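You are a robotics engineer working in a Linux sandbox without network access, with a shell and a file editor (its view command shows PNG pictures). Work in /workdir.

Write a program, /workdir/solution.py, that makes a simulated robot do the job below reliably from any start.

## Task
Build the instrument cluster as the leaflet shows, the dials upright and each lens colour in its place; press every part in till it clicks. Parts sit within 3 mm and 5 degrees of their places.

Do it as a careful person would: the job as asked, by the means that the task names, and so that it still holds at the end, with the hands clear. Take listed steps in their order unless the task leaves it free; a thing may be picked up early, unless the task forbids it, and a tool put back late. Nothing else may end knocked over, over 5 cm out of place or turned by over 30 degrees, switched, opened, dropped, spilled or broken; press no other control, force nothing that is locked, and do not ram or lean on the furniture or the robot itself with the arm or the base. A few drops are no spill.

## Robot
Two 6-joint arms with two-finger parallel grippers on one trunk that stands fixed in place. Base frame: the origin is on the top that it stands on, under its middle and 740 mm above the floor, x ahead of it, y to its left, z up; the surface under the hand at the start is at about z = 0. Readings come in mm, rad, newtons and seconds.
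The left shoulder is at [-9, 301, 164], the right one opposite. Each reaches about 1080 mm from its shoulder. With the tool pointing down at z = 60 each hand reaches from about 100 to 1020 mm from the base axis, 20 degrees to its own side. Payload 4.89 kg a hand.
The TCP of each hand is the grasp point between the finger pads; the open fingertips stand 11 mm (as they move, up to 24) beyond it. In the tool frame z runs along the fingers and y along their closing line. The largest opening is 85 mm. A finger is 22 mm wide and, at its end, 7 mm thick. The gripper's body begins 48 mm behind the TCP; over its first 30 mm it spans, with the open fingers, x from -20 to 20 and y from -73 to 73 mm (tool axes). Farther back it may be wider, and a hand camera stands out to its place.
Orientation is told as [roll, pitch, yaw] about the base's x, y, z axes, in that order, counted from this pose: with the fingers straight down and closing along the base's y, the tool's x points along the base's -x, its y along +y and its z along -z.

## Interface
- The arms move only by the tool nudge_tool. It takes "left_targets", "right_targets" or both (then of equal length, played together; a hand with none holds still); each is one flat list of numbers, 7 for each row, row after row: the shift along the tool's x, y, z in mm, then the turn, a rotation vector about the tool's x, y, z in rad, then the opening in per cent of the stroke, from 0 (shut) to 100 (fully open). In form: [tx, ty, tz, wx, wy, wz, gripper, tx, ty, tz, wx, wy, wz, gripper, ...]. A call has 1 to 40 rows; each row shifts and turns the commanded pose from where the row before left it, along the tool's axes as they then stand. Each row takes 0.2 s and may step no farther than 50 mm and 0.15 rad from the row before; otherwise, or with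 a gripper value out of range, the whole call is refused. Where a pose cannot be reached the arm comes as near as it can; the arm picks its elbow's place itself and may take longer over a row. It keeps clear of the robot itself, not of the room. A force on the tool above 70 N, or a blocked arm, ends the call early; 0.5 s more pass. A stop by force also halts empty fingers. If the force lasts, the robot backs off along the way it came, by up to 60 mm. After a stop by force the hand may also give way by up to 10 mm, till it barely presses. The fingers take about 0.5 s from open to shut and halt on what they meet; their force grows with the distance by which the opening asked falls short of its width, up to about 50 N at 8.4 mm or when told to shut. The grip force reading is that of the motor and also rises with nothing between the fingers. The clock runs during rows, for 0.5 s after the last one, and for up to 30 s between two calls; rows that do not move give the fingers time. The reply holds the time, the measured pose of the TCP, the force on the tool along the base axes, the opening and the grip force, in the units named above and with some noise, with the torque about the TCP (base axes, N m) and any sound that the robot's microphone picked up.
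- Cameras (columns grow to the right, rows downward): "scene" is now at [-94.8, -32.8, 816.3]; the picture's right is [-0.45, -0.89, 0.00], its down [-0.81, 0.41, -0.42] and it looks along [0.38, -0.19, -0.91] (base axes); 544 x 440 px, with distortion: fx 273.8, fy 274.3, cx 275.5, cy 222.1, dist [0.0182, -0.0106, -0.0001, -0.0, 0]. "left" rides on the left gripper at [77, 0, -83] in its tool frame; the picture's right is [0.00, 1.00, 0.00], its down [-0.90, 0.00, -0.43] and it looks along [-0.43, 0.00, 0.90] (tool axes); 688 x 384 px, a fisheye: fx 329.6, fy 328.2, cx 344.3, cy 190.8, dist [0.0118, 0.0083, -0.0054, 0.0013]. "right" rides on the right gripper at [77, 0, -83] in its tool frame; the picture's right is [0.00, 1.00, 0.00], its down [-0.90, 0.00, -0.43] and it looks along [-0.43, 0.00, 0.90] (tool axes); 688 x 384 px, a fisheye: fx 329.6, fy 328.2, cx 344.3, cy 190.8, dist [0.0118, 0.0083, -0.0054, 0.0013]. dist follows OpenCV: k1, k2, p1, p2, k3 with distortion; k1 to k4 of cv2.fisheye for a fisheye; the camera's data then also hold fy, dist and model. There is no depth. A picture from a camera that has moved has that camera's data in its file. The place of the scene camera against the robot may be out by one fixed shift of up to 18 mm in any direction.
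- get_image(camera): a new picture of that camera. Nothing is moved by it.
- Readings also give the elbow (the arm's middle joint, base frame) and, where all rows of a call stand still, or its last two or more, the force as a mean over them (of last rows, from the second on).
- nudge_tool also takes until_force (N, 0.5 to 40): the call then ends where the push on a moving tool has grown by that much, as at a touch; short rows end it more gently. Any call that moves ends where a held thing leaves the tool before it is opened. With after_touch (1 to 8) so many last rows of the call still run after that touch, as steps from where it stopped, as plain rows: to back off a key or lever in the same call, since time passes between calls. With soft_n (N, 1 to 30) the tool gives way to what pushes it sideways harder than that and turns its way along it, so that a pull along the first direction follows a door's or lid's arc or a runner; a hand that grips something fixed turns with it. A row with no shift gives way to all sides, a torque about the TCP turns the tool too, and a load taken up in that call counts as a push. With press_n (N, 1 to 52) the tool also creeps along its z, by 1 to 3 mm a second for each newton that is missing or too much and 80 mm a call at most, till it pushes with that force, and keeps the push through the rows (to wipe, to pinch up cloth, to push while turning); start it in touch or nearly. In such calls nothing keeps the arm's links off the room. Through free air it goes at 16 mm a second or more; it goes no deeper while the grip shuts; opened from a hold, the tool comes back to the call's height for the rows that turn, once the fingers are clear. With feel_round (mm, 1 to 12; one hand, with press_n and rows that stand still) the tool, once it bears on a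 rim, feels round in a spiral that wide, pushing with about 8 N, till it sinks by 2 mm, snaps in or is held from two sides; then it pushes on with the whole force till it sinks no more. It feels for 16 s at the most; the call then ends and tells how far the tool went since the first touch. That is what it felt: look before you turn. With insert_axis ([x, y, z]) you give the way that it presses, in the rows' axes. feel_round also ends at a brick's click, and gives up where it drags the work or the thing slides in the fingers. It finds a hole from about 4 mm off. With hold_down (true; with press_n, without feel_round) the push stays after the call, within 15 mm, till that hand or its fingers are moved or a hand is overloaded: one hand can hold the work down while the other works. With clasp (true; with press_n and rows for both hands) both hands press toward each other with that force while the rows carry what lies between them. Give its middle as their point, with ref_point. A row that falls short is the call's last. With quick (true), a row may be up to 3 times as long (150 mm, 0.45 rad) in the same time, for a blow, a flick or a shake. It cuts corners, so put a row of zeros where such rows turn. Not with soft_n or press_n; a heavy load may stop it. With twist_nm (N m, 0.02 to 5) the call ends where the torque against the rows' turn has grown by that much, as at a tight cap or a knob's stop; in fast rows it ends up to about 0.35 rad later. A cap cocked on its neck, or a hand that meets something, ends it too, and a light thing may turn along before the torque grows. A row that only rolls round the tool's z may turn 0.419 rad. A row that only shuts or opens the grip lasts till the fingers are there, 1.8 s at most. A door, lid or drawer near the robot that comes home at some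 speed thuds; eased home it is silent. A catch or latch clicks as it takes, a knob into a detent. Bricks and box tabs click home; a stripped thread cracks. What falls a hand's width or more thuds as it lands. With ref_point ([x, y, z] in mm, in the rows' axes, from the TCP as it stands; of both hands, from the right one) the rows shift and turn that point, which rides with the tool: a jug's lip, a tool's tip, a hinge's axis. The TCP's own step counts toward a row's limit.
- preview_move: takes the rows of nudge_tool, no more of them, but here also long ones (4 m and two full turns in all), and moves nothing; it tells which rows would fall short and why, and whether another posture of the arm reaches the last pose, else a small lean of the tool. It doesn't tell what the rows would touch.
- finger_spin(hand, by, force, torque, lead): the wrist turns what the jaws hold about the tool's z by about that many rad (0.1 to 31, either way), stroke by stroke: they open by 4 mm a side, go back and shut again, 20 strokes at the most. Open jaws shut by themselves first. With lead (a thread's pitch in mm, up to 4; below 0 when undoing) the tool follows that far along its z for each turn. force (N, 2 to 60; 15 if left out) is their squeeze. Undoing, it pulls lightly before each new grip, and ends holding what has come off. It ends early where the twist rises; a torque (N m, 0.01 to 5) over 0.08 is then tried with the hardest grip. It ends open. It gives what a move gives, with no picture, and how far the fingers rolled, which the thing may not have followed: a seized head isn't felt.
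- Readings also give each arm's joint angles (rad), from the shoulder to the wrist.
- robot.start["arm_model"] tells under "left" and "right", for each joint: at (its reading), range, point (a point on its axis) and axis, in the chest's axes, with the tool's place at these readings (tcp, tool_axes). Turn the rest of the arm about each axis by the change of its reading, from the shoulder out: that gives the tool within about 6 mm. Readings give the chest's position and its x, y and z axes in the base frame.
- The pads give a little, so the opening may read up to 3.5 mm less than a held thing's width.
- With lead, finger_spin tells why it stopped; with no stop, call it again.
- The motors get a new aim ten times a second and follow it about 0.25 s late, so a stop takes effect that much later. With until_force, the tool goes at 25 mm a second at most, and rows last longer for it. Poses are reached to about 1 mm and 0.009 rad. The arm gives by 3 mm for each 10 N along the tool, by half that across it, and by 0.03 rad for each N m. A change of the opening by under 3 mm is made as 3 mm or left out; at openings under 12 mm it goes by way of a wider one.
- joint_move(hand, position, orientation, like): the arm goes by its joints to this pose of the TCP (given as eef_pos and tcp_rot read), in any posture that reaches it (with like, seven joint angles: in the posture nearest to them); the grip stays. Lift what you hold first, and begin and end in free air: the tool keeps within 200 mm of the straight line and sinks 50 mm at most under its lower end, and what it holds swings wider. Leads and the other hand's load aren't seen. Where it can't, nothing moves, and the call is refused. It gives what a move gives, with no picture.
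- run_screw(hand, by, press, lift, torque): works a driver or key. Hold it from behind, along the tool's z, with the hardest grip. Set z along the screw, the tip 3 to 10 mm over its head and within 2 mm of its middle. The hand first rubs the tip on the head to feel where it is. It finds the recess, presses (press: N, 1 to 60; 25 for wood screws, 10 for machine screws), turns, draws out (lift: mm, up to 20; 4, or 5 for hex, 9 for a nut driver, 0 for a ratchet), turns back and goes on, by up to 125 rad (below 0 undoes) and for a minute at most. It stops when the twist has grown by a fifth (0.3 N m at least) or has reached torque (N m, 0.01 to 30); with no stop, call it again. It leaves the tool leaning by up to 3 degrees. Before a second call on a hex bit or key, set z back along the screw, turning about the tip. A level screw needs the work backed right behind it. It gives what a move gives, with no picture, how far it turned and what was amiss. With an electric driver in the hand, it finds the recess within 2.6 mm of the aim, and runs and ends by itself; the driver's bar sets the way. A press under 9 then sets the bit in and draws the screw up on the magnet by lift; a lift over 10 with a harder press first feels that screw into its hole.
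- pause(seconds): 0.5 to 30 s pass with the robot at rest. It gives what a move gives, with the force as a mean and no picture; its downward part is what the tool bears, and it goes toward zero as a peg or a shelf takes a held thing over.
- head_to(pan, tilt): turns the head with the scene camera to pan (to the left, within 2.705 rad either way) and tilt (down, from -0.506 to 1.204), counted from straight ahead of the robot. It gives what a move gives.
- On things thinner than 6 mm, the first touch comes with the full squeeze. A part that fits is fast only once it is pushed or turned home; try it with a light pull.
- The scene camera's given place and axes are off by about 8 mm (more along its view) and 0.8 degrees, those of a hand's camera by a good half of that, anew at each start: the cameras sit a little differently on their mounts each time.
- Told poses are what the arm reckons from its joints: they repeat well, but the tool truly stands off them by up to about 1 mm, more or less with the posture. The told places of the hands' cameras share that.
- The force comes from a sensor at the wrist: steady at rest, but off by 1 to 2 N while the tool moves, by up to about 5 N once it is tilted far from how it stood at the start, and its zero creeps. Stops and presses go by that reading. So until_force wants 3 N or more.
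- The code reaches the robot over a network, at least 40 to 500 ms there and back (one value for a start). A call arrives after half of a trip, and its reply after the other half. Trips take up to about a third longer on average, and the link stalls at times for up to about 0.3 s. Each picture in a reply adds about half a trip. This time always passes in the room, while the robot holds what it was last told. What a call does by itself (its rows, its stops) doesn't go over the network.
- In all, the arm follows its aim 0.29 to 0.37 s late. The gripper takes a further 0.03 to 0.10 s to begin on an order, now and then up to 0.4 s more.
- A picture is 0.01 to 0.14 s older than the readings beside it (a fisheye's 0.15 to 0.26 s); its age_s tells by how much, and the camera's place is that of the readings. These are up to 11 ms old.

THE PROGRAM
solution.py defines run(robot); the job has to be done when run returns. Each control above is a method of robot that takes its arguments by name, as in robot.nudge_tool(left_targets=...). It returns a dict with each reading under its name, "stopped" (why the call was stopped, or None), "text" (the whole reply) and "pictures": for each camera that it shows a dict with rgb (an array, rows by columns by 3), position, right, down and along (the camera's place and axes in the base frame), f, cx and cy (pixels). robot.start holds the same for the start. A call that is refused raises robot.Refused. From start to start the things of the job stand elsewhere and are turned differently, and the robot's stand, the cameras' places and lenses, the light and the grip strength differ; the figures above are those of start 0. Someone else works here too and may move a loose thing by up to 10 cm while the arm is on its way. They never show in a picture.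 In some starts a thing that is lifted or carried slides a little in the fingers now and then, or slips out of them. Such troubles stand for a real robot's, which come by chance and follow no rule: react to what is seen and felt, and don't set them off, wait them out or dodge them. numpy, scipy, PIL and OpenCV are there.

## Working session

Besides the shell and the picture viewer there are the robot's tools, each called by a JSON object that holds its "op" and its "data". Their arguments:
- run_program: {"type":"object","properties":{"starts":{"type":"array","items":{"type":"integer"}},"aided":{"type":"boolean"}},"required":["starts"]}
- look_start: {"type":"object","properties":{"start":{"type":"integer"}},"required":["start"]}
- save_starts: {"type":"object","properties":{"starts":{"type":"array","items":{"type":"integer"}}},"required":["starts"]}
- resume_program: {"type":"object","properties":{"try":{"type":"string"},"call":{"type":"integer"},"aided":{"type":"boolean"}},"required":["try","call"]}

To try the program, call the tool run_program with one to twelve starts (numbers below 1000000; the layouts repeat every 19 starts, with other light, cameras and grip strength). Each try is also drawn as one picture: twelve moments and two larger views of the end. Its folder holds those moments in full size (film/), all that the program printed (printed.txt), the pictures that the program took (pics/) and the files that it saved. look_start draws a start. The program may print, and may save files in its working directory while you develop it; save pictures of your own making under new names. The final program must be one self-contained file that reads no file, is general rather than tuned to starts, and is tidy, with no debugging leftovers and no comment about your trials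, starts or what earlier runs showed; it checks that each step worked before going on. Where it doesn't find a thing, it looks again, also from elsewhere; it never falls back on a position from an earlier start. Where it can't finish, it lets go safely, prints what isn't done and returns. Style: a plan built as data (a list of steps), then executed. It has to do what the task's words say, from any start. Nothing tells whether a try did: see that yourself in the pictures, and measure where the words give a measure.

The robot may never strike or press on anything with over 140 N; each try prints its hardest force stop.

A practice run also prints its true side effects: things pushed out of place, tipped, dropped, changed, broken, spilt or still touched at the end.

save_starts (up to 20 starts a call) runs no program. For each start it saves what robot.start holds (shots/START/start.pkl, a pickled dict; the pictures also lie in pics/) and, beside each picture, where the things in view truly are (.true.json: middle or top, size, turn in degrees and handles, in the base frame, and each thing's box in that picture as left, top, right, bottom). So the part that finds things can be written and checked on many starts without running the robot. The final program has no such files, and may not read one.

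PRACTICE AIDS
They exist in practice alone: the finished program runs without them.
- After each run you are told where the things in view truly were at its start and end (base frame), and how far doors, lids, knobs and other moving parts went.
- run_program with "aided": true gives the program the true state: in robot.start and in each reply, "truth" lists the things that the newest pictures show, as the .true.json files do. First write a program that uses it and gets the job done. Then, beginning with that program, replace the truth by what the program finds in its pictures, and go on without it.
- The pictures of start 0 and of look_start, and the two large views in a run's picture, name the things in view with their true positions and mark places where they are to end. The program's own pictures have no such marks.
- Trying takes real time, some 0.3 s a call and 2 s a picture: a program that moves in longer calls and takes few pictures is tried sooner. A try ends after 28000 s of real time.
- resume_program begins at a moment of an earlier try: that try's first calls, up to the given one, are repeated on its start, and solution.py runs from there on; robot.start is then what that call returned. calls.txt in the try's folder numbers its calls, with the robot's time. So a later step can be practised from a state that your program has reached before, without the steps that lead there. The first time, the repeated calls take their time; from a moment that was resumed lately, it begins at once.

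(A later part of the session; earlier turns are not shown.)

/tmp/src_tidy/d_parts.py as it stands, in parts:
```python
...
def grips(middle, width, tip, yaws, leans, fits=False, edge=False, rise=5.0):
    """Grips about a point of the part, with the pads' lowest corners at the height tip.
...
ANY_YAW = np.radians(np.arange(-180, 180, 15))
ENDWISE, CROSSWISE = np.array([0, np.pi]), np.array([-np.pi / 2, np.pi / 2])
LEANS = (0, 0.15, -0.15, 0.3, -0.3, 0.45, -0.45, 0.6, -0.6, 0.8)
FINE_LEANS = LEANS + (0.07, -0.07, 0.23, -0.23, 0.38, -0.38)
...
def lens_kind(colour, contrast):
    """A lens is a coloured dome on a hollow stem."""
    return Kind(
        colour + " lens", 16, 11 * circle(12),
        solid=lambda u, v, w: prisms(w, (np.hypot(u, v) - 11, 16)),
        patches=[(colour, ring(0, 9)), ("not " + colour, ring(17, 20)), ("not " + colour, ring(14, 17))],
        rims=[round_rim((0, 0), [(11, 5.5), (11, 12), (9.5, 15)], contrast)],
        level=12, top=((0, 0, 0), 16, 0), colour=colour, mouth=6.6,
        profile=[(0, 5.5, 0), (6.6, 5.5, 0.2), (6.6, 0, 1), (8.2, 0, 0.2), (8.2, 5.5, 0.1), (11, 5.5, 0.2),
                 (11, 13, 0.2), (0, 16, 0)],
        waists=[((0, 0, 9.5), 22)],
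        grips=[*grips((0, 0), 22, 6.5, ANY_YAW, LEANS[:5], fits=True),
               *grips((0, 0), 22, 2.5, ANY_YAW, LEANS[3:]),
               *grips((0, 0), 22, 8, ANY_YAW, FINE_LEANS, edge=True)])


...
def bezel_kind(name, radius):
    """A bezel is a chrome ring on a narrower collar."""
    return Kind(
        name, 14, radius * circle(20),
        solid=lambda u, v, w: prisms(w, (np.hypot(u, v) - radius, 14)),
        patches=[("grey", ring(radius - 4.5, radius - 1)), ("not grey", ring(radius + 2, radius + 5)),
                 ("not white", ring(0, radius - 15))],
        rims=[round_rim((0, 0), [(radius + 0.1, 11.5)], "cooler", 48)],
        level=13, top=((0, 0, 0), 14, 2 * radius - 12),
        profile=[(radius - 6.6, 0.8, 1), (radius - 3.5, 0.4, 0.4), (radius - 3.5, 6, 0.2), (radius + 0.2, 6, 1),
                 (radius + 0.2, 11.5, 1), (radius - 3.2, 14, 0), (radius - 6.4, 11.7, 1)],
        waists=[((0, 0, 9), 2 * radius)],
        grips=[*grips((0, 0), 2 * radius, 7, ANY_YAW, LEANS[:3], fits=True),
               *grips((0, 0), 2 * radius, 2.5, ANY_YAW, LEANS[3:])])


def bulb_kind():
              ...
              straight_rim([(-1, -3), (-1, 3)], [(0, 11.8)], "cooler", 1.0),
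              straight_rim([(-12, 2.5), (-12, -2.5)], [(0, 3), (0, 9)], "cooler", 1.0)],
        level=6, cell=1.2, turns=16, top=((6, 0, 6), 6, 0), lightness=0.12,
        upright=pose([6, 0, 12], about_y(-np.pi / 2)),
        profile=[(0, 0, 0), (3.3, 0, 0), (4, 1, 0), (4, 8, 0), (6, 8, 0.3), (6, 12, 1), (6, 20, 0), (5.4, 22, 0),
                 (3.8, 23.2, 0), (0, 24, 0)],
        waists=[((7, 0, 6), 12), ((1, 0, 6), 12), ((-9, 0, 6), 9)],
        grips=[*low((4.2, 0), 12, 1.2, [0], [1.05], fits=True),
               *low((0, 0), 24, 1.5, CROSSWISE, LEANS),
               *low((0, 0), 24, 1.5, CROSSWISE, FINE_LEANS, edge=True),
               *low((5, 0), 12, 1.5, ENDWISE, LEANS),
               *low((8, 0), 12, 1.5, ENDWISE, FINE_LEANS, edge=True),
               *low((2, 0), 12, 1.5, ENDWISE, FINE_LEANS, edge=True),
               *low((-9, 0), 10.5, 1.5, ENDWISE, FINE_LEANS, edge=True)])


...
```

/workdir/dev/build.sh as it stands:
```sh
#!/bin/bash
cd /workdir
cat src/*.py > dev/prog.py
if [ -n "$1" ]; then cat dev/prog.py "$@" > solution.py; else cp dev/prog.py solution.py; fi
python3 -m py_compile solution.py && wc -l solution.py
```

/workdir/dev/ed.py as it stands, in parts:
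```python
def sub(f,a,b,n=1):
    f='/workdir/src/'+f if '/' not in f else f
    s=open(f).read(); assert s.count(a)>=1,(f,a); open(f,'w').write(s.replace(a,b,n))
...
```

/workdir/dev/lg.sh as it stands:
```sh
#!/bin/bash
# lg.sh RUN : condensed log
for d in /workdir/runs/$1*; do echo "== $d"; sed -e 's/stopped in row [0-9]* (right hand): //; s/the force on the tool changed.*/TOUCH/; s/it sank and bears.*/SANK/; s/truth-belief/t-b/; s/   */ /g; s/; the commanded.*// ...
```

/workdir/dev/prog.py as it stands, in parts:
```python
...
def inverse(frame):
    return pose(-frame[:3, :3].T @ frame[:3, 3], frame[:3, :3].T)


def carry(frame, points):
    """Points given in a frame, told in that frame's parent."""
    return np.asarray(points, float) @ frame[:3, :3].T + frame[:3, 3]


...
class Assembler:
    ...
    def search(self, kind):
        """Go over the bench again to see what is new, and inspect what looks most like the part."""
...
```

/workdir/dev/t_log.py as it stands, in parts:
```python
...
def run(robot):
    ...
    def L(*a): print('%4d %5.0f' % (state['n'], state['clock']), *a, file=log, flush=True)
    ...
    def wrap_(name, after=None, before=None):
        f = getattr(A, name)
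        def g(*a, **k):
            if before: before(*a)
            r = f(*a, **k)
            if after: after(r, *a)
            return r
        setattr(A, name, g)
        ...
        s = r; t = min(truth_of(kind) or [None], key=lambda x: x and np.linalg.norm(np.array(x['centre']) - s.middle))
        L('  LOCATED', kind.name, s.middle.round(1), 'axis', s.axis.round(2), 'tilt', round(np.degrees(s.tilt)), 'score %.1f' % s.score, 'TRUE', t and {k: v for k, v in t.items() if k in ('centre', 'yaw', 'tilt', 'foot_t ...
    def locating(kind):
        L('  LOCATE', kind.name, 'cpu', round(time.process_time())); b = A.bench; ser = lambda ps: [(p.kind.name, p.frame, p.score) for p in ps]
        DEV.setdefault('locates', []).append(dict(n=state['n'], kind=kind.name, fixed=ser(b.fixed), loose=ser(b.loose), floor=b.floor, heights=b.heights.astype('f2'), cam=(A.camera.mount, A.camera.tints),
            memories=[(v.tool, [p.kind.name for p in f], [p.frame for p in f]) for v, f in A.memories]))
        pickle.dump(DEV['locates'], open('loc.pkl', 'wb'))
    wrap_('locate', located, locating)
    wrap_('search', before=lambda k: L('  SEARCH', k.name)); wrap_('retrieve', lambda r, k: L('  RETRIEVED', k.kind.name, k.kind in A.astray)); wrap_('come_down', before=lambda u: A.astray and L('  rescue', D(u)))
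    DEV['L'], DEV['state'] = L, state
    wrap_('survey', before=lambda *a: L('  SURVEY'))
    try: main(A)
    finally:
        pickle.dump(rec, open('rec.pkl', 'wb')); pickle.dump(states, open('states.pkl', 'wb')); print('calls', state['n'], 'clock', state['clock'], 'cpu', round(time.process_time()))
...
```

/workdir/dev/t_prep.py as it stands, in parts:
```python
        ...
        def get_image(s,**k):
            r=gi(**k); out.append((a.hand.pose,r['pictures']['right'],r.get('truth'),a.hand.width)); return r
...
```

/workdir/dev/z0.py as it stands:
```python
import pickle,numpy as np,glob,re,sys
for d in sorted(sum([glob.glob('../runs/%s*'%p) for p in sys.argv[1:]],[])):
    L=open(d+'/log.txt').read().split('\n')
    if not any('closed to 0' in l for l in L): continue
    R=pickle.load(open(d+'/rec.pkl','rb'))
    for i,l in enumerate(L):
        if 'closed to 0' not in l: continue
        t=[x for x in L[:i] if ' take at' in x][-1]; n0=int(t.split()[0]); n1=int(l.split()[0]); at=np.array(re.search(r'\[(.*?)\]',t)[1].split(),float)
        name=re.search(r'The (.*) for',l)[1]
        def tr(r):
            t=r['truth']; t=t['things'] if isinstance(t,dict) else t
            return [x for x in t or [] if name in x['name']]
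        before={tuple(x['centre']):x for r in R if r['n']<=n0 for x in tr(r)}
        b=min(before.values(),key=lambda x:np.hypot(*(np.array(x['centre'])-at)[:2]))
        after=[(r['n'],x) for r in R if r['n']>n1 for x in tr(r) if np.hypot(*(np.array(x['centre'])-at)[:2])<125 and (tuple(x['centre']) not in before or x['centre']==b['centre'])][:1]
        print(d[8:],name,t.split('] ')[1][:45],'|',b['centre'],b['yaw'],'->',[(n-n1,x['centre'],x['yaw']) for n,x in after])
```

{"op": "resume_program", "data": {"try": "051_start115", "call": 152, "aided": true}}

```text
start 115: the program ran to its end; ended at 323 s after 3 calls; force stops 0; side effects: none; picture: runs/052_start115/film.png
truly, at the start (base frame, mm): warning bulb middle [372.0, -549.0, 6.0], turned 87.0 degrees; warning bulb middle [137.0, -163.0, 6.0], turned -65.0 degrees; warning bulb middle [178.0, -226.0, 6.0], turned 170.0 degrees; warning bulb middle [222.0, -374.0, 6.0], turned 46.0 degrees; warning bulb middle [131.0, -326.0, 6.0], turned -70.0 degrees; speedometer middle [221.0, -161.0, 13.0], turned -116.0 degrees; fuel gauge middle [340.0, -258.0, 13.0], turned 54.0 degrees; cluster cover middle [107.0, -567.0, 20.0], turned 175.0 degrees; large bezel middle [338.0, -163.0, 7.0], turned 163.0 degrees; small bezel middle [387.0, -409.0, 7.0], turned -114.0 degrees; orange lens middle [124.0, -281.0, 8.0], turned -69.0 degrees; green lens middle [345.0, -588.0, 8.0], turned -179.0 degrees; blue lens middle [268.0, -647.0, 8.0], turned 17.0 degrees; red lens middle [397.0, -659.0, 8.0], turned 10.0 degrees; orange lens middle [421.0, -545.0, 8.0], turned -163.0 degrees; footrest washer middle [348.0, 45.0, 12.0], turned -90.0 degrees
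truly, at the end (base frame, mm): warning bulb middle [257.0, -469.0, 32.0], turned 60.0 degrees; warning bulb middle [257.0, -437.0, 32.0], turned -2.0 degrees; warning bulb middle [178.0, -226.0, 6.0], turned 170.0 degrees; warning bulb middle [222.0, -374.0, 6.0], turned 46.0 degrees; warning bulb middle [116.0, -353.0, 6.0], turned -156.0 degrees; speedometer middle [221.0, -161.0, 13.0], turned -116.0 degrees; fuel gauge middle [340.0, -258.0, 13.0], turned 54.0 degrees; cluster cover middle [107.0, -567.0, 20.0], turned 175.0 degrees; large bezel middle [338.0, -163.0, 7.0], turned 163.0 degrees; small bezel middle [387.0, -409.0, 7.0], turned -114.0 degrees; orange lens middle [124.0, -281.0, 8.0], turned -69.0 degrees; green lens middle [345.0, -588.0, 8.0], turned -179.0 degrees; red lens middle [397.0, -659.0, 8.0], turned 10.0 degrees; orange lens middle [421.0, -545.0, 8.0], turned -163.0 degrees; footrest nut middle [263.0, -65.0, 7.0], turned -90.0 degrees; clamp nut middle [183.0, -10.0, 6.0], turned -90.0 degrees
clock: 319.4
left_eef_pos: [204.6, 145.3, 639.4]
left_tcp_rot: [0.0, 0.0, 0.002]
left_wrist_force: [0.6, -0.3, -0.9]
left_ft_torque: [0.06, 0.1, 0.01]
left_grip_width: 85.0
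left_finger_force: 0.0
left_joint angles: [0.639, -0.175, 0.0, 0.878, 0.703, 1.571, 0.641]
left_elbow: [-3.0, 458.1, 583.0]
right_eef_pos: [143.0, -322.1, 26.9]
right_tcp_rot: [-0.002, 0.794, 0.361]
right_wrist_force: [0.7, 0.2, -1.7]
right_ft_torque: [-0.1, 0.29, -0.06]
right_grip_width: 32.4
right_finger_force: 0.1
right_joint angles: [0.101, -0.089, 0.0, 2.618, 1.752, 1.758, -0.185]
right_elbow: [22.1, -417.0, 587.1]
right joints allow a turn about the tool's z of: [0.175, -1.047]
chest position: [-0.1, -0.1, 164.0]
chest axes: [[1.0, 0.0, 0.0], [0.0, 1.0, 0.0], [0.0, 0.0, 1.0]]
head pan, tilt: [-0.841, 1.054]
[('warning bulb', [257.0, -469.0, 32.0], 60.0), ('warning bulb', [257.0, -437.0, 32.0], -2.0), ('warning bulb', [178.0, -226.0, 6.0], 170.0), ('warning bulb', [222.0, -374.0, 6.0], 46.0), ('warning bulb', [131.0, -326.0, 6.0], -70.0)]
clock: 322.0
left_eef_pos: [204.6, 145.2, 639.4]
left_tcp_rot: [0.0, 0.0, 0.0]
left_wrist_force: [0.7, -0.5, -0.8]
left_mean force: [0.76, -0.24, -0.89]
left_ft_torque: [0.08, 0.12, 0.01]
left_grip_width: 85.0
left_finger_force: 0.0
left_joint angles: [0.639, -0.175, 0.0, 0.878, 0.703, 1.571, 0.641]
left_elbow: [-3.0, 458.1, 583.0]
right_eef_pos: [143.3, -322.0, 27.0]
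right_tcp_rot: [-0.003, 0.794, 0.361]
right_wrist_force: [0.9, 0.1, -1.9]
right_mean force: [0.79, 0.15, -1.1]
right_ft_torque: [-0.11, 0.32, -0.07]
right_grip_width: 0.0
right_finger_force: 33.8
right_joint angles: [0.101, -0.089, 0.0, 2.616, 1.752, 1.758, -0.185]
right_elbow: [22.1, -417.0, 587.1]
right joints allow a turn about the tool's z of: [3.142, -2.793]
chest position: [-0.1, -0.1, 164.0]
chest axes: [[1.0, 0.0, 0.0], [0.0, 1.0, 0.0], [0.0, 0.0, 1.0]]
head pan, tilt: [-0.841, 1.054]
[('warning bulb', [257.0, -469.0, 32.0], 60.0), ('warning bulb', [257.0, -437.0, 32.0], -2.0), ('warning bulb', [178.0, -226.0, 6.0], 170.0), ('warning bulb', [222.0, -374.0, 6.0], 46.0), ('warning bulb', [116.0, -353.0, 6.0], -156.0)]
```

```bash
cd /workdir; dev/lg.sh 051_start107 | sed -n '/STEP speedo/,/STEP fuel/p' | cut -c1-170;  dev/lg.sh 051_start109 | sed -n '/STEP cover/,/STEP small/p' | cut -c1-170; for r in 030_start77 033_start96; do dev/lg.sh $r | grep -E "take at \[ *13[01][ .0-9]* -32"; done
```

```text
 263 455 STEP speedometer the left well
 267 460 take at [107 27 1] az-174 lean-0.30 w55 fit0 edge0 room5.0 free40 score 0.64
 272 469 gripped 55.6
 275 474 {'until_force': 5} [145.6 18.1 39.2] F [ 1. -0. 1.] w 55.6 [] TOUCH
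 275 474 lowered at [140 20 1] az-199 lean-0.30 w55 fit0 edge0 room5.0 free40 miss [-0.1 -0.1 -0.4]
 275 474 release miss [ 0.1 -0.1 -0.4] F [ 1. -0. 1.]
 282 480 take at [140 20 1] az-199 lean-0.15 w55 fit1 edge0 room5.0 free40 score 0.94
 287 488 gripped 55.6
 290 497 {'until_force': 5} [ 302.9 -167.7 62.2] F [-0. -0. 1.] w 55.6 [] TOUCH
 290 497 lowered at [ 304 -170 16] az-49 lean-0.15 w55 fit1 edge0 room5.0 free40 miss [ 0.5 0.3 10.3]
 291 506 {'press_n': 48, 'feel_round': 4} [ 300. -167.7 47.4] F [-0. 0. 1.] w 54.8 [] SANK
 292 509 {'press_n': 52} [ 300. -167.5 46.9] F [-8. -6. 46.] w 54.8 [] 
 293 511 release miss [ 0.6 -0.1 -4.4] F [ 3. 0. 10.]
 306 528 {'until_force': 5} [ 303.2 -170.7 72.5] F [-1. 0. 2.] w 37.3 [] TOUCH
 306 528 lowered at [ 304 -170 16] DRAG[0. 0. 0.] az30 lean0.00 w37 fit0 edge0 room5.0 free40 miss [-0.9 -0.8 7.5]
 307 530 {'press_n': 31.2} [ 303.9 -170.5 71.7] F [-8. -5. 32.] w 35.9 [] 
 308 533 {'press_n': 52} [ 304.1 -170.9 71.2] F [-13. -9. 52.] w 37.3 [] 
 312 538 {'until_force': 5} [ 301.8 -171.9 71.7] F [-1. 0. 1.] w 37.5 [] TOUCH
 314 539 PRESS_HOME speedometer False
 314 539 SAY The speedometer for the left well: it did not click.
 316 541 LOCATE speedometer cpu 52
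 337 571 LOCATED speedometer [ 304.6 -168.2 33.9] axis [-0.16 -0.07 0.98] tilt 0 score 1.4 TRUE {'centre': [306.0, -168.0, 34.0], 'yaw': -89.0, 'tilt': 11, 'foot_top_z': 
 339 578 rescue at [ 305 -168 21] az28 lean0.00 w55 fit1 edge0 room5.0 free40
 344 586 gripped 55.6
 348 592 {'until_force': 5} [339.7 -20.2 39.1] F [-1. -0. 1.] w 55.6 [] TOUCH
 348 592 lowered at [340 -20 1] az24 lean0.00 w55 fit1 edge0 room5.0 free40 miss [-0.2 -0.1 4.3]
 348 592 release miss [-0.1 -0.1 4.3] F [-1. -0. 1.]
 351 595 RETRIEVED speedometer True
 351 595 LOCATE speedometer cpu 54
 371 624 LOCATED speedometer [336.4 -21.1 13. ] axis [0. 0. 1.] tilt 0 score 2.3 TRUE {'centre': [338.0, -21.0, 13.0], 'yaw': -92.0, 'tilt': 0, 'foot_top_z': [0.0, 26.0]}
 371 624 RETRIEVED speedometer False
 375 634 take at [337 -21 1] az36 lean0.00 w55 fit1 edge0 room5.0 free40 score 0.96
 380 642 gripped 55.6
 383 648 {'until_force': 5} [ 304.1 -170. 52.9] F [-0. -0. 2.] w 55.6 [] TOUCH
 383 648 lowered at [ 304 -170 16] az37 lean0.00 w55 fit1 edge0 room5.0 free40 miss [0.1 0.1 2. ]
 384 656 {'press_n': 48, 'feel_round': 4} [ 303.9 -169.9 51.1] F [-1. -0. 2.] w 55.6 ['heard: snap'] SANK
 385 656 release miss [-0.2 0.3 0.2] F [-0. 0. 0.]
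 388 659 STEP fuel gauge the right well
 299 556 STEP cover the housing
 303 560 take at [ 231 -392 1] az-26 lean0.15 w22 fit0 edge0 room5.0 free39 score 0.81
 309 571 gripped 22.0
 311 575 {} [ 314.6 -221.1 101.3] F [-1. -0. -0.] w 0.0 [] the held thing left the tool
 311 575 SAY The cover for the housing: the held thing left the tool
 313 577 LOCATE cover cpu 53
 313 577 SEARCH cover
 390 695 preview: right hand would fall short: row 10 (row 10: the arm would meet the robot's body; short by 8.0 mm and 0.0 rad; no clear posture re
 391 695 preview: right hand would fall short: row 10 (row 10: the arm would meet the robot's body; short by 8.0 mm and 0.0 rad; no clear posture re
   (3 previews)
 409 726 LOCATED cover [ 316.3 -311.4 42.8] axis [ 0.94 0.33 -0.02] tilt 0 score 4.9 TRUE {'centre': [317.0, -311.0, 41.0], 'yaw': -71.0, 'tilt': 16, 'foot_top_z': [-1.0,
 411 738 rescue at [ 314 -307 24] az15 lean0.00 w22 fit0 edge0 room5.0 free40
 417 748 gripped 22.0
 425 762 {'until_force': 5} [269.4 30.7 41. ] F [-0. -0. -1.] w 21.7 [] TOUCH
 425 762 lowered at [320 -20 1] az56 lean0.00 w22 fit0 edge0 room5.0 free40 miss [0.5 0.6 1.2]
 425 762 release miss [0.4 0.7 1. ] F [-0. -0. -1.]
 428 765 RETRIEVED cover True
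 428 765 LOCATE cover cpu 82
 448 798 LOCATED cover [320.6 -18.7 21.6] axis [0.5 0.87 0. ] tilt 0 score 5.5 TRUE {'centre': [321.0, -18.0, 20.0], 'yaw': -30.0, 'tilt': 0, 'foot_top_z': [0.0, 40.0]} c
 448 798 RETRIEVED cover False
 452 809 take at [321 -19 1] az60 lean0.00 w35 fit1 edge0 room5.0 free40 score 0.80
 457 819 gripped 35.1
 466 834 {'until_force': 5} [ 303.9 -211.3 67.2] F [ 0. -1. 1.] w 35.1 [] TOUCH
 466 834 lowered at [ 288 -205 23] az0 lean0.00 w35 fit1 edge0 room1.2 free40 miss [ 0.5 -0.4 1.9]
 467 842 {'press_n': 48, 'feel_round': 4} [ 304. -211.1 65.8] F [-1. 0. 2.] w 35.1 ['heard: snap'] SANK
 468 843 release miss [ 0.5 -0.1 0.6] F [ 0. -0. -1.]
 487 864 STEP large bezel the left window
 491 869 take at [ 88 -257 1] az90 lean0.45 w58 fit0 edge0 room5.0 free40 score 0.81
 496 877 gripped 58.0
 505 892 {'until_force': 5} [147.5 -15.1 26.3] F [-1. -2. 1.] w 58.0 [] TOUCH
 505 892 lowered at [140 -20 1] az30 lean0.45 w58 fit0 edge0 room5.0 free40 miss [-0.5 0.3 0.1]
 505 892 release miss [-0.4 0.2 0.1] F [-1. -2. 1.]
 516 906 take at [140 -19 1] az-225 lean-0.15 w58 fit1 edge0 room5.0 free40 score 0.97
 522 918 SAY The large bezel for the left window: the fingers closed to 0 mm instead of 58.
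 528 925 take at [127 -37 1] az-195 lean-0.15 w58 fit1 edge0 room5.0 free37 score 0.88
 534 934 gripped 57.6
 544 953 {'until_force': 5} [ 301.6 -170.8 74.6] F [ 0. -0. 0.] w 57.6 [] TOUCH
 544 953 lowered at [ 304 -170 45] az14 lean-0.15 w58 fit1 edge0 room5.0 free40 miss [ 0.4 -0.3 1.1]
 545 960 {'press_n': 45, 'feel_round': 4} [ 301.2 -171. 72.7] F [ 0. -1. 0.] w 57.6 ['heard: snap'] SANK
 546 960 release miss [ 0.2 0. -0.8] F [ 0. -1. 0.]
 549 964 STEP small bezel the right window
 156 290 take at [ 130 -327 1] az20 lean0.80 w24 fit0 edge0 room4.1 free13 score 0.94
 119 193 take at [ 131 -327 1] az18 lean0.80 w24 fit0 edge0 room4.1 free13 score 0.93
```

```bash
cd /workdir; sed -n 505,523p runs/051_start109/calls.txt | tr '\n' ';'; cat > solution.py <<'EOF'
def run(robot):
    def show(r): print([l for l in r["text"].split("\n") if l.startswith(("right_eef","right_tcp","right_grip","right_wrist","stop"))])
    def pic():
        r = robot.get_image(camera="right")
        print([ (t['name'],t['centre'],t['yaw'],t['foot_top_z']) for t in (r['truth']['things'] if isinstance(r['truth'],dict) else r['truth']) if 'large' in t['name']])
    show(robot.start); pic()
    show(robot.nudge_tool(right_targets=[0,0,0,0,0,0,0]*2)); pic()
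EOF
```

```text
505 892.2 s nudge_tool;506 893.6 s nudge_tool;507 893.8 s preview_move;508 895.3 s nudge_tool;509 895.7 s preview_move;510 900.5 s nudge_tool;511 901.5 s nudge_tool;512 901.7 s get_image;513 903.2 s preview_move;514 905.1 s nudge_tool;515 906.1 s nudge_tool;516 906.3 s get_image;517 908.9 s nudge_tool;518 910.1 s nudge_tool;519 912.5 s nudge_tool;520 914.4 s nudge_tool;521 917.0 s nudge_tool;522 918.3 s nudge_tool;523 918.5 s preview_move;
```

{"op": "resume_program", "data": {"try": "051_start109", "call": 519, "aided": true}}

```text
start 109: the program ran to its end; ended at 915 s after 3 calls; force stops 0; side effects: ic speedo bezel is still touched; picture: runs/053_start109/film.png
truly, at the start (base frame, mm): warning bulb middle [338.0, -291.0, 6.0], turned 86.0 degrees; warning bulb middle [254.0, 85.0, 6.0], turned -130.0 degrees; warning bulb middle [415.0, -272.0, 6.0], turned -161.0 degrees; warning bulb middle [403.0, -329.0, 6.0], turned -47.0 degrees; speedometer middle [148.0, -5.0, 13.0], turned 151.0 degrees; fuel gauge middle [386.0, -92.0, 13.0], turned -26.0 degrees; cluster cover middle [232.0, -393.0, 20.0], turned -113.0 degrees; large bezel middle [89.0, -257.0, 7.0], turned -106.0 degrees; small bezel middle [50.0, 86.0, 7.0], turned 93.0 degrees; orange lens middle [349.0, -358.0, 8.0], turned -42.0 degrees; green lens middle [434.0, -232.0, 8.0], turned 106.0 degrees; blue lens middle [371.0, -201.0, 8.0], turned 137.0 degrees; red lens middle [408.0, -418.0, 8.0], turned -20.0 degrees; orange lens middle [438.0, -483.0, 8.0], turned 120.0 degrees; leaflet middle [568.0, -220.0, 133.0], turned -91.0 degrees; friction plate middle [358.0, -585.0, 12.0], turned -90.0 degrees
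truly, at the end (base frame, mm): warning bulb middle [257.0, -141.0, 32.0], turned -29.0 degrees; warning bulb middle [257.0, -205.0, 32.0], turned 60.0 degrees; warning bulb middle [257.0, -269.0, 32.0], turned 58.0 degrees; warning bulb middle [257.0, -237.0, 32.0], turned 60.0 degrees; speedometer middle [306.0, -170.0, 29.0], turned -88.0 degrees; fuel gauge middle [306.0, -247.0, 29.0], turned -91.0 degrees; cluster cover middle [289.0, -205.0, 42.0], turned -90.0 degrees; large bezel middle [126.0, -32.0, 10.0], turned -166.0 degrees; small bezel middle [50.0, 86.0, 7.0], turned 93.0 degrees; orange lens middle [349.0, -358.0, 8.0], turned -42.0 degrees; green lens middle [434.0, -232.0, 8.0], turned 106.0 degrees; blue lens middle [371.0, -201.0, 8.0], turned 137.0 degrees; red lens middle [408.0, -418.0, 8.0], turned -20.0 degrees; orange lens middle [438.0, -483.0, 8.0], turned 120.0 degrees; footrest nut middle [263.0, 135.0, 7.0], turned -90.0 degrees; clamp nut middle [183.0, 190.0, 6.0], turned -90.0 degrees
['right_eef_pos: [142.3, -21.0, 29.2]', 'right_tcp_rot: [0.0, -0.153, 2.353]', 'right_wrist_force: [0.2, -1.1, 1.3]', 'right_grip_width: 72.4']
[('large bezel', [140.0, -19.0, 7.0], -166.0, [0.0, 14.0])]
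['right_eef_pos: [144.7, -19.7, 38.9]', 'right_tcp_rot: [-0.002, -0.152, 2.353]', 'right_wrist_force: [0.0, -0.3, 8.8]', 'right_grip_width: 0.0', 'stopped in row 2 (right hand): the held thing left the tool; the commanded pose is now the measured one']
[('large bezel', [126.0, -32.0, 10.0], -166.0, [-1.0, 21.0])]
```

```bash
cd /workdir
grep -h -B7 "PRESS_HOME cover" runs/0[345]*/log.txt | grep -E "lowered|until_force|PRESS" | cut -c1-170 | head -20
python3 - <<'EOF'
import glob,re,collections,numpy as np
D=collections.defaultdict(list)
for f in glob.glob('/workdir/runs/04[57]*/log.txt')+glob.glob('/workdir/runs/051*/log.txt'):
    step=None;low=None
    for l in open(f):
        if 'STEP' in l: step=l.split('STEP ')[1].split()[:2]; step=step[1] if step[1] in('lens','bezel') else step[0]
        if 'lowered' in l: low=l; snap=False
        if 'snap' in l: snap=True
        if 'release miss' in l and snap:
            z=float(re.search(r'miss \[(.*?)\]',l)[1].split()[2]); z0=float(re.search(r'miss \[(.*?)\]',low)[1].split()[2]); D[step].append((z0,z))
for k,v in D.items(): print(k,len(v),'touch',np.percentile(np.array(v)[:,0],[0,10,50,90,100]).round(1),'end',np.percentile(np.array(v)[:,1],[0,10,50,90,100]).round(1))
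EOF
```

```text
 301   687     {'until_force': 5} [ 354.9 -261.    72.5] F [-0.  1.  1.] w 0.0 ['heard: snap'] stopped in row 6 (right hand): the force on the tool changed by as much as 
 301   687   lowered at [ 339 -255   23] DRAG[0. 0. 0.] az0 lean0.00 w0 fit0 edge0 room5.0 free30 miss [-0.   0.3  0.7]
 305   696     {'until_force': 5} [ 353.5 -261.    72.4] F [0. 0. 1.] w 0.0 [] stopped in row 3 (right hand): the force on the tool changed by as much as was asked; the c
 306   697   PRESS_HOME cover True
 304   586     {'until_force': 5} [ 304.4 -411.2   73.4] F [ 0. -0.  2.] w 0.0 [] stopped in row 6 (right hand): the force on the tool changed by as much as was asked; th
 304   586   lowered at [ 288 -405   22] DRAG[0. 0. 0.] az-29 lean0.00 w0 fit0 edge0 room5.0 free30 miss [0.2 0.3 2.1]
 308   593     {'until_force': 5} [ 302.1 -411.1   72.3] F [-0. -0.  1.] w 0.0 [] stopped in row 3 (right hand): the force on the tool changed by as much as was asked; th
 309   594   PRESS_HOME cover True
 353   653     {'until_force': 5} [ 354.5 -261.7   71.9] F [0. 0. 1.] w 0.0 ['heard: snap'] stopped in row 6 (right hand): the force on the tool changed by as much as was
 353   653   lowered at [ 338 -255   22] DRAG[0. 0. 0.] az0 lean0.00 w0 fit0 edge0 room5.0 free40 miss [ 0.4 -0.1  0.7]
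 357   660     {'until_force': 5} [ 352.7 -262.    72. ] F [ 0. -0.  1.] w 0.0 [] stopped in row 3 (right hand): the force on the tool changed by as much as was asked; th
 358   661   PRESS_HOME cover True
 344   619     {'until_force': 5} [ 304.4 -211.2   71.9] F [0. 0. 1.] w 0.0 ['heard: snap'] stopped in row 6 (right hand): the force on the tool changed by as much as was
 344   619   lowered at [ 288 -205   22] DRAG[0. 0. 0.] az15 lean0.00 w0 fit0 edge0 room5.0 free40 miss [0.4 0.  0.6]
 348   626     {'until_force': 5} [ 302.1 -211.5   71.8] F [ 0. -0.  1.] w 0.0 [] stopped in row 3 (right hand): the force on the tool changed by as much as was asked; th
 349   627   PRESS_HOME cover True
 354   701     {'until_force': 5} [ 304.2 -410.9   73. ] F [ 1. -0.  1.] w 0.0 [] stopped in row 6 (right hand): the force on the tool changed by as much as was asked; th
 354   701   lowered at [ 288 -405   22] DRAG[0. 0. 0.] az-29 lean0.00 w0 fit0 edge0 room5.0 free40 miss [0.1 0.  1.5]
 358   708     {'until_force': 5} [ 302.5 -410.2   71.8] F [ 0. -0.  1.] w 0.0 [] stopped in row 3 (right hand): the force on the tool changed by as much as was asked; th
 359   710   PRESS_HOME cover True
bulb 128 touch [0.5 1.1 1.5 5.8 7.9] end [-6.3 -0.2  0.3  0.7  1.1]
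speedometer 19 touch [ 1.7  1.8  2.   4.8 10.3] end [-6.2 -0.8  0.3  0.6  0.8]
fuel 24 touch [1.8 1.9 2.  2.2 2.3] end [0.1 0.2 0.5 0.7 1. ]
cover 23 touch [1.3 1.6 1.8 2.1 5.3] end [-0.2  0.   0.3  0.7  1. ]
bezel 41 touch [0.6 0.7 1.1 3.3 4.4] end [-4.3 -3.3 -1.8 -0.8 -0.6]
lens 114 touch [1.5 1.7 2.  4.6 5.6] end [0.2 0.4 0.6 0.8 1.1]
```

```bash
cd /workdir/dev; python3 - <<'EOF'
from ed import *
d='d_parts.py'
sub(d,"*grips((0, 0), 22, 6.5, ANY_YAW, LEANS[:5], fits=True),","*grips((0, 0), 22, 6.5, ANY_YAW, LEANS[:5], fits=True, rise=1.7),")
sub(d,"*grips((0, 0), 22, 8, ANY_YAW, FINE_LEANS, edge=True)])","*grips((0, 0), 22, 8, ANY_YAW, FINE_LEANS, edge=True, rise=3.0)])")
sub(d,"*grips((0, 0), 2 * radius, 7, ANY_YAW, LEANS[:3], fits=True),","*grips((0, 0), 2 * radius, 6, ANY_YAW, LEANS[:3], fits=True, rise=1.0),")
sub(d,"*grips((0, 0), 2 * radius, 2.5, ANY_YAW, LEANS[3:])])","*grips((0, 0), 2 * radius, 2.5, ANY_YAW, LEANS[3:], rise=3.0)])")
sub(d,"*low((0, 0), 24, 1.5, CROSSWISE, LEANS),","*low((0, 0), 24, 1.5, CROSSWISE, LEANS, rise=1.0),")
sub('/workdir/dev/t_log.py',"wrap_('come_down', before=lambda u: A.astray and L('  rescue', D(u)))","wrap_('come_down', lambda r, u: L('  down miss', (carry(A.hand.pose, inverse(u.grip.hold)[:3, 3]) - u.part.place).round(1), u.part.kind.name, 'free%d' % u.freedom), before=lambda u: A.astray and L('  rescue', D(u)))")
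EOF
./build.sh; python3 d1.py $(seq 38 56) 2>&1 | cut -c1-220 | sort
```

```text
1996 solution.py
38 9 bulF bulF bulF bulF bulF spe fue covF lar sma gre red ora blu oraF [19. 27. 59. 74.]
39 9 bul bulF bulF bulF(r1.9) bulF spe fue covF lar sma gre red oraF blu ora(s1.0) [19. 37. 47. 74.]
40 8 bulF bul bulF bulF bulF spe fue covF lar sma gre red ora blu ora [19. 37. 49. 74.]
41 8 bulF bul bulF bulF bulF spe fue covF lar sma gre red ora bluF ora [19. 27. 59. 74.]
42 7 bul bulF bul bulF bulF spe fue cov lar sma greF red ora blu ora [19. 27. 41. 74.]
43 8 bul bulD12F(r1.8) bul bulF bulF spe fue cov lar sma gre red ora bluF ora [27. 37. 59. 74.]
44 7 bulF bul bulF bulF bulF spe fue covF lar sma gre redF ora blu ora [19. 37. 43. 74.]
45 10 bulF bulF bul bulF bulF spe fue cov larF sma greF redF ora blu ora [19. 27. 59. 74.]
46 9 bulF bulF bulD40F bulF bulF spe fue covF larF sma gre red ora blu ora [19. 37. 49. 74.]
47 7 bulF bul bulF bulF bulF spe fue covF lar sma gre red ora blu ora [19. 37. 59. 74.]
48 7 bul bulF bulF bulF bulF spe fue covF lar sma greF red ora blu ora [27. 37. 59. 74.]
49 10 bulF bul bulF bulF bulF spe fue covF lar sma gre redF ora blu ora [19. 37. 59. 74.]
50 10 bulF bulF bul bulF bulF speF fueF covFF lar sma gre redF ora blu ora [19. 27. 59. 74.]
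51 8 bulF bulF bulF bulF bulF spe fue cov lar sma greF red ora blu ora [19. 37. 37. 74.]
52 8 bulF(r1.7) bulF bulF bulF bulF spe fue covF larF smaF gre red ora blu ora [19. 37. 59. 74.]
53 9 bulF bulF bulF bulF bulF spe fue covF lar sma greF red ora blu ora [19. 27. 59. 74.]
54 10 bulF bulF bulF bul bulF spe fue covF lar sma greF red ora blu oraF [26. 37. 59. 74.]
55 9 bulF bulF bulF bulF bulF spe fue covF lar sma gre redF ora blu ora [19. 19. 41. 74.]
56 7 bul bulF bulF bul bulF spe fue covF larF sma gre red ora blu ora [19. 27. 41. 74.]
```

```bash
cd /workdir/dev; python3 - <<'EOF'
from ed import *
d='d_parts.py'
sub(d,"*low((0, 0), 24, 1.5, CROSSWISE, LEANS, rise=1.0),","""*low((0, 0), 24, 1.5, CROSSWISE, LEANS[:7]),
               *low((0, 0), 24, 1.5, CROSSWISE, LEANS[7:], rise=0.7),""")
EOF
./build.sh; python3 d1.py 39 43 46 52 2>&1 | cut -c1-220 | sort; grep -h "take at" ../runs/0{45,47,51}*/log.txt | grep -E "w24|w12 fit0|w10" | awk '{s="";for(i=1;i<=NF;i++) if($i~/^(lean|w[0-9]|edge)/) s=s" "$i; print s}' | sort | uniq -c | sort -rn
```

```text
1997 solution.py
39 8 bul bulF bulF bulF(r1.9) bulF spe fue covF lar sma gre red oraF blu ora(s1.0) [19. 37. 47. 74.]
43 8 bul bulD12F bul bulF bulF spe fue cov lar sma gre red ora bluF ora [27. 37. 59. 74.]
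46 7 bulF bulF bulF(r1.4) bulF bulF spe fue covF larF sma gre red ora blu ora [19. 37. 59. 74.]
52 8 bulF(r1.7) bulF bulF bulF bulF spe fue covF larF smaF gre red ora blu ora [19. 37. 59. 74.]
     40  lean0.00 w12 edge0
     33  lean0.00 w24 edge0
      4  lean0.60 w12 edge0
      4  lean0.30 w12 edge0
      3  lean0.15 w24 edge0
      3  lean0.00 w10 edge1
      2  lean0.80 w10 edge1
      2  lean0.30 w24 edge0
      2  lean0.15 w24 edge1
      2  lean0.15 w12 edge1
      2  lean0.15 w10 edge1
      2  lean-0.45 w24 edge0
      2  lean-0.45 w12 edge0
      2  lean-0.30 w12 edge0
      2  lean-0.15 w24 edge0
      1  lean0.80 w24 edge0
      1  lean0.80 w12 edge0
      1  lean0.45 w24 edge0
      1  lean0.45 w10 edge1
      1  lean0.23 w10 edge1
      1  lean0.00 w24 edge1
      1  lean0.00 w12 edge1
      1  lean-0.15 w12 edge0
      1  lean-0.07 w10 edge1
```

```bash
cd /workdir; dev/build.sh dev/t_log.py
```

```text
2104 solution.py
```

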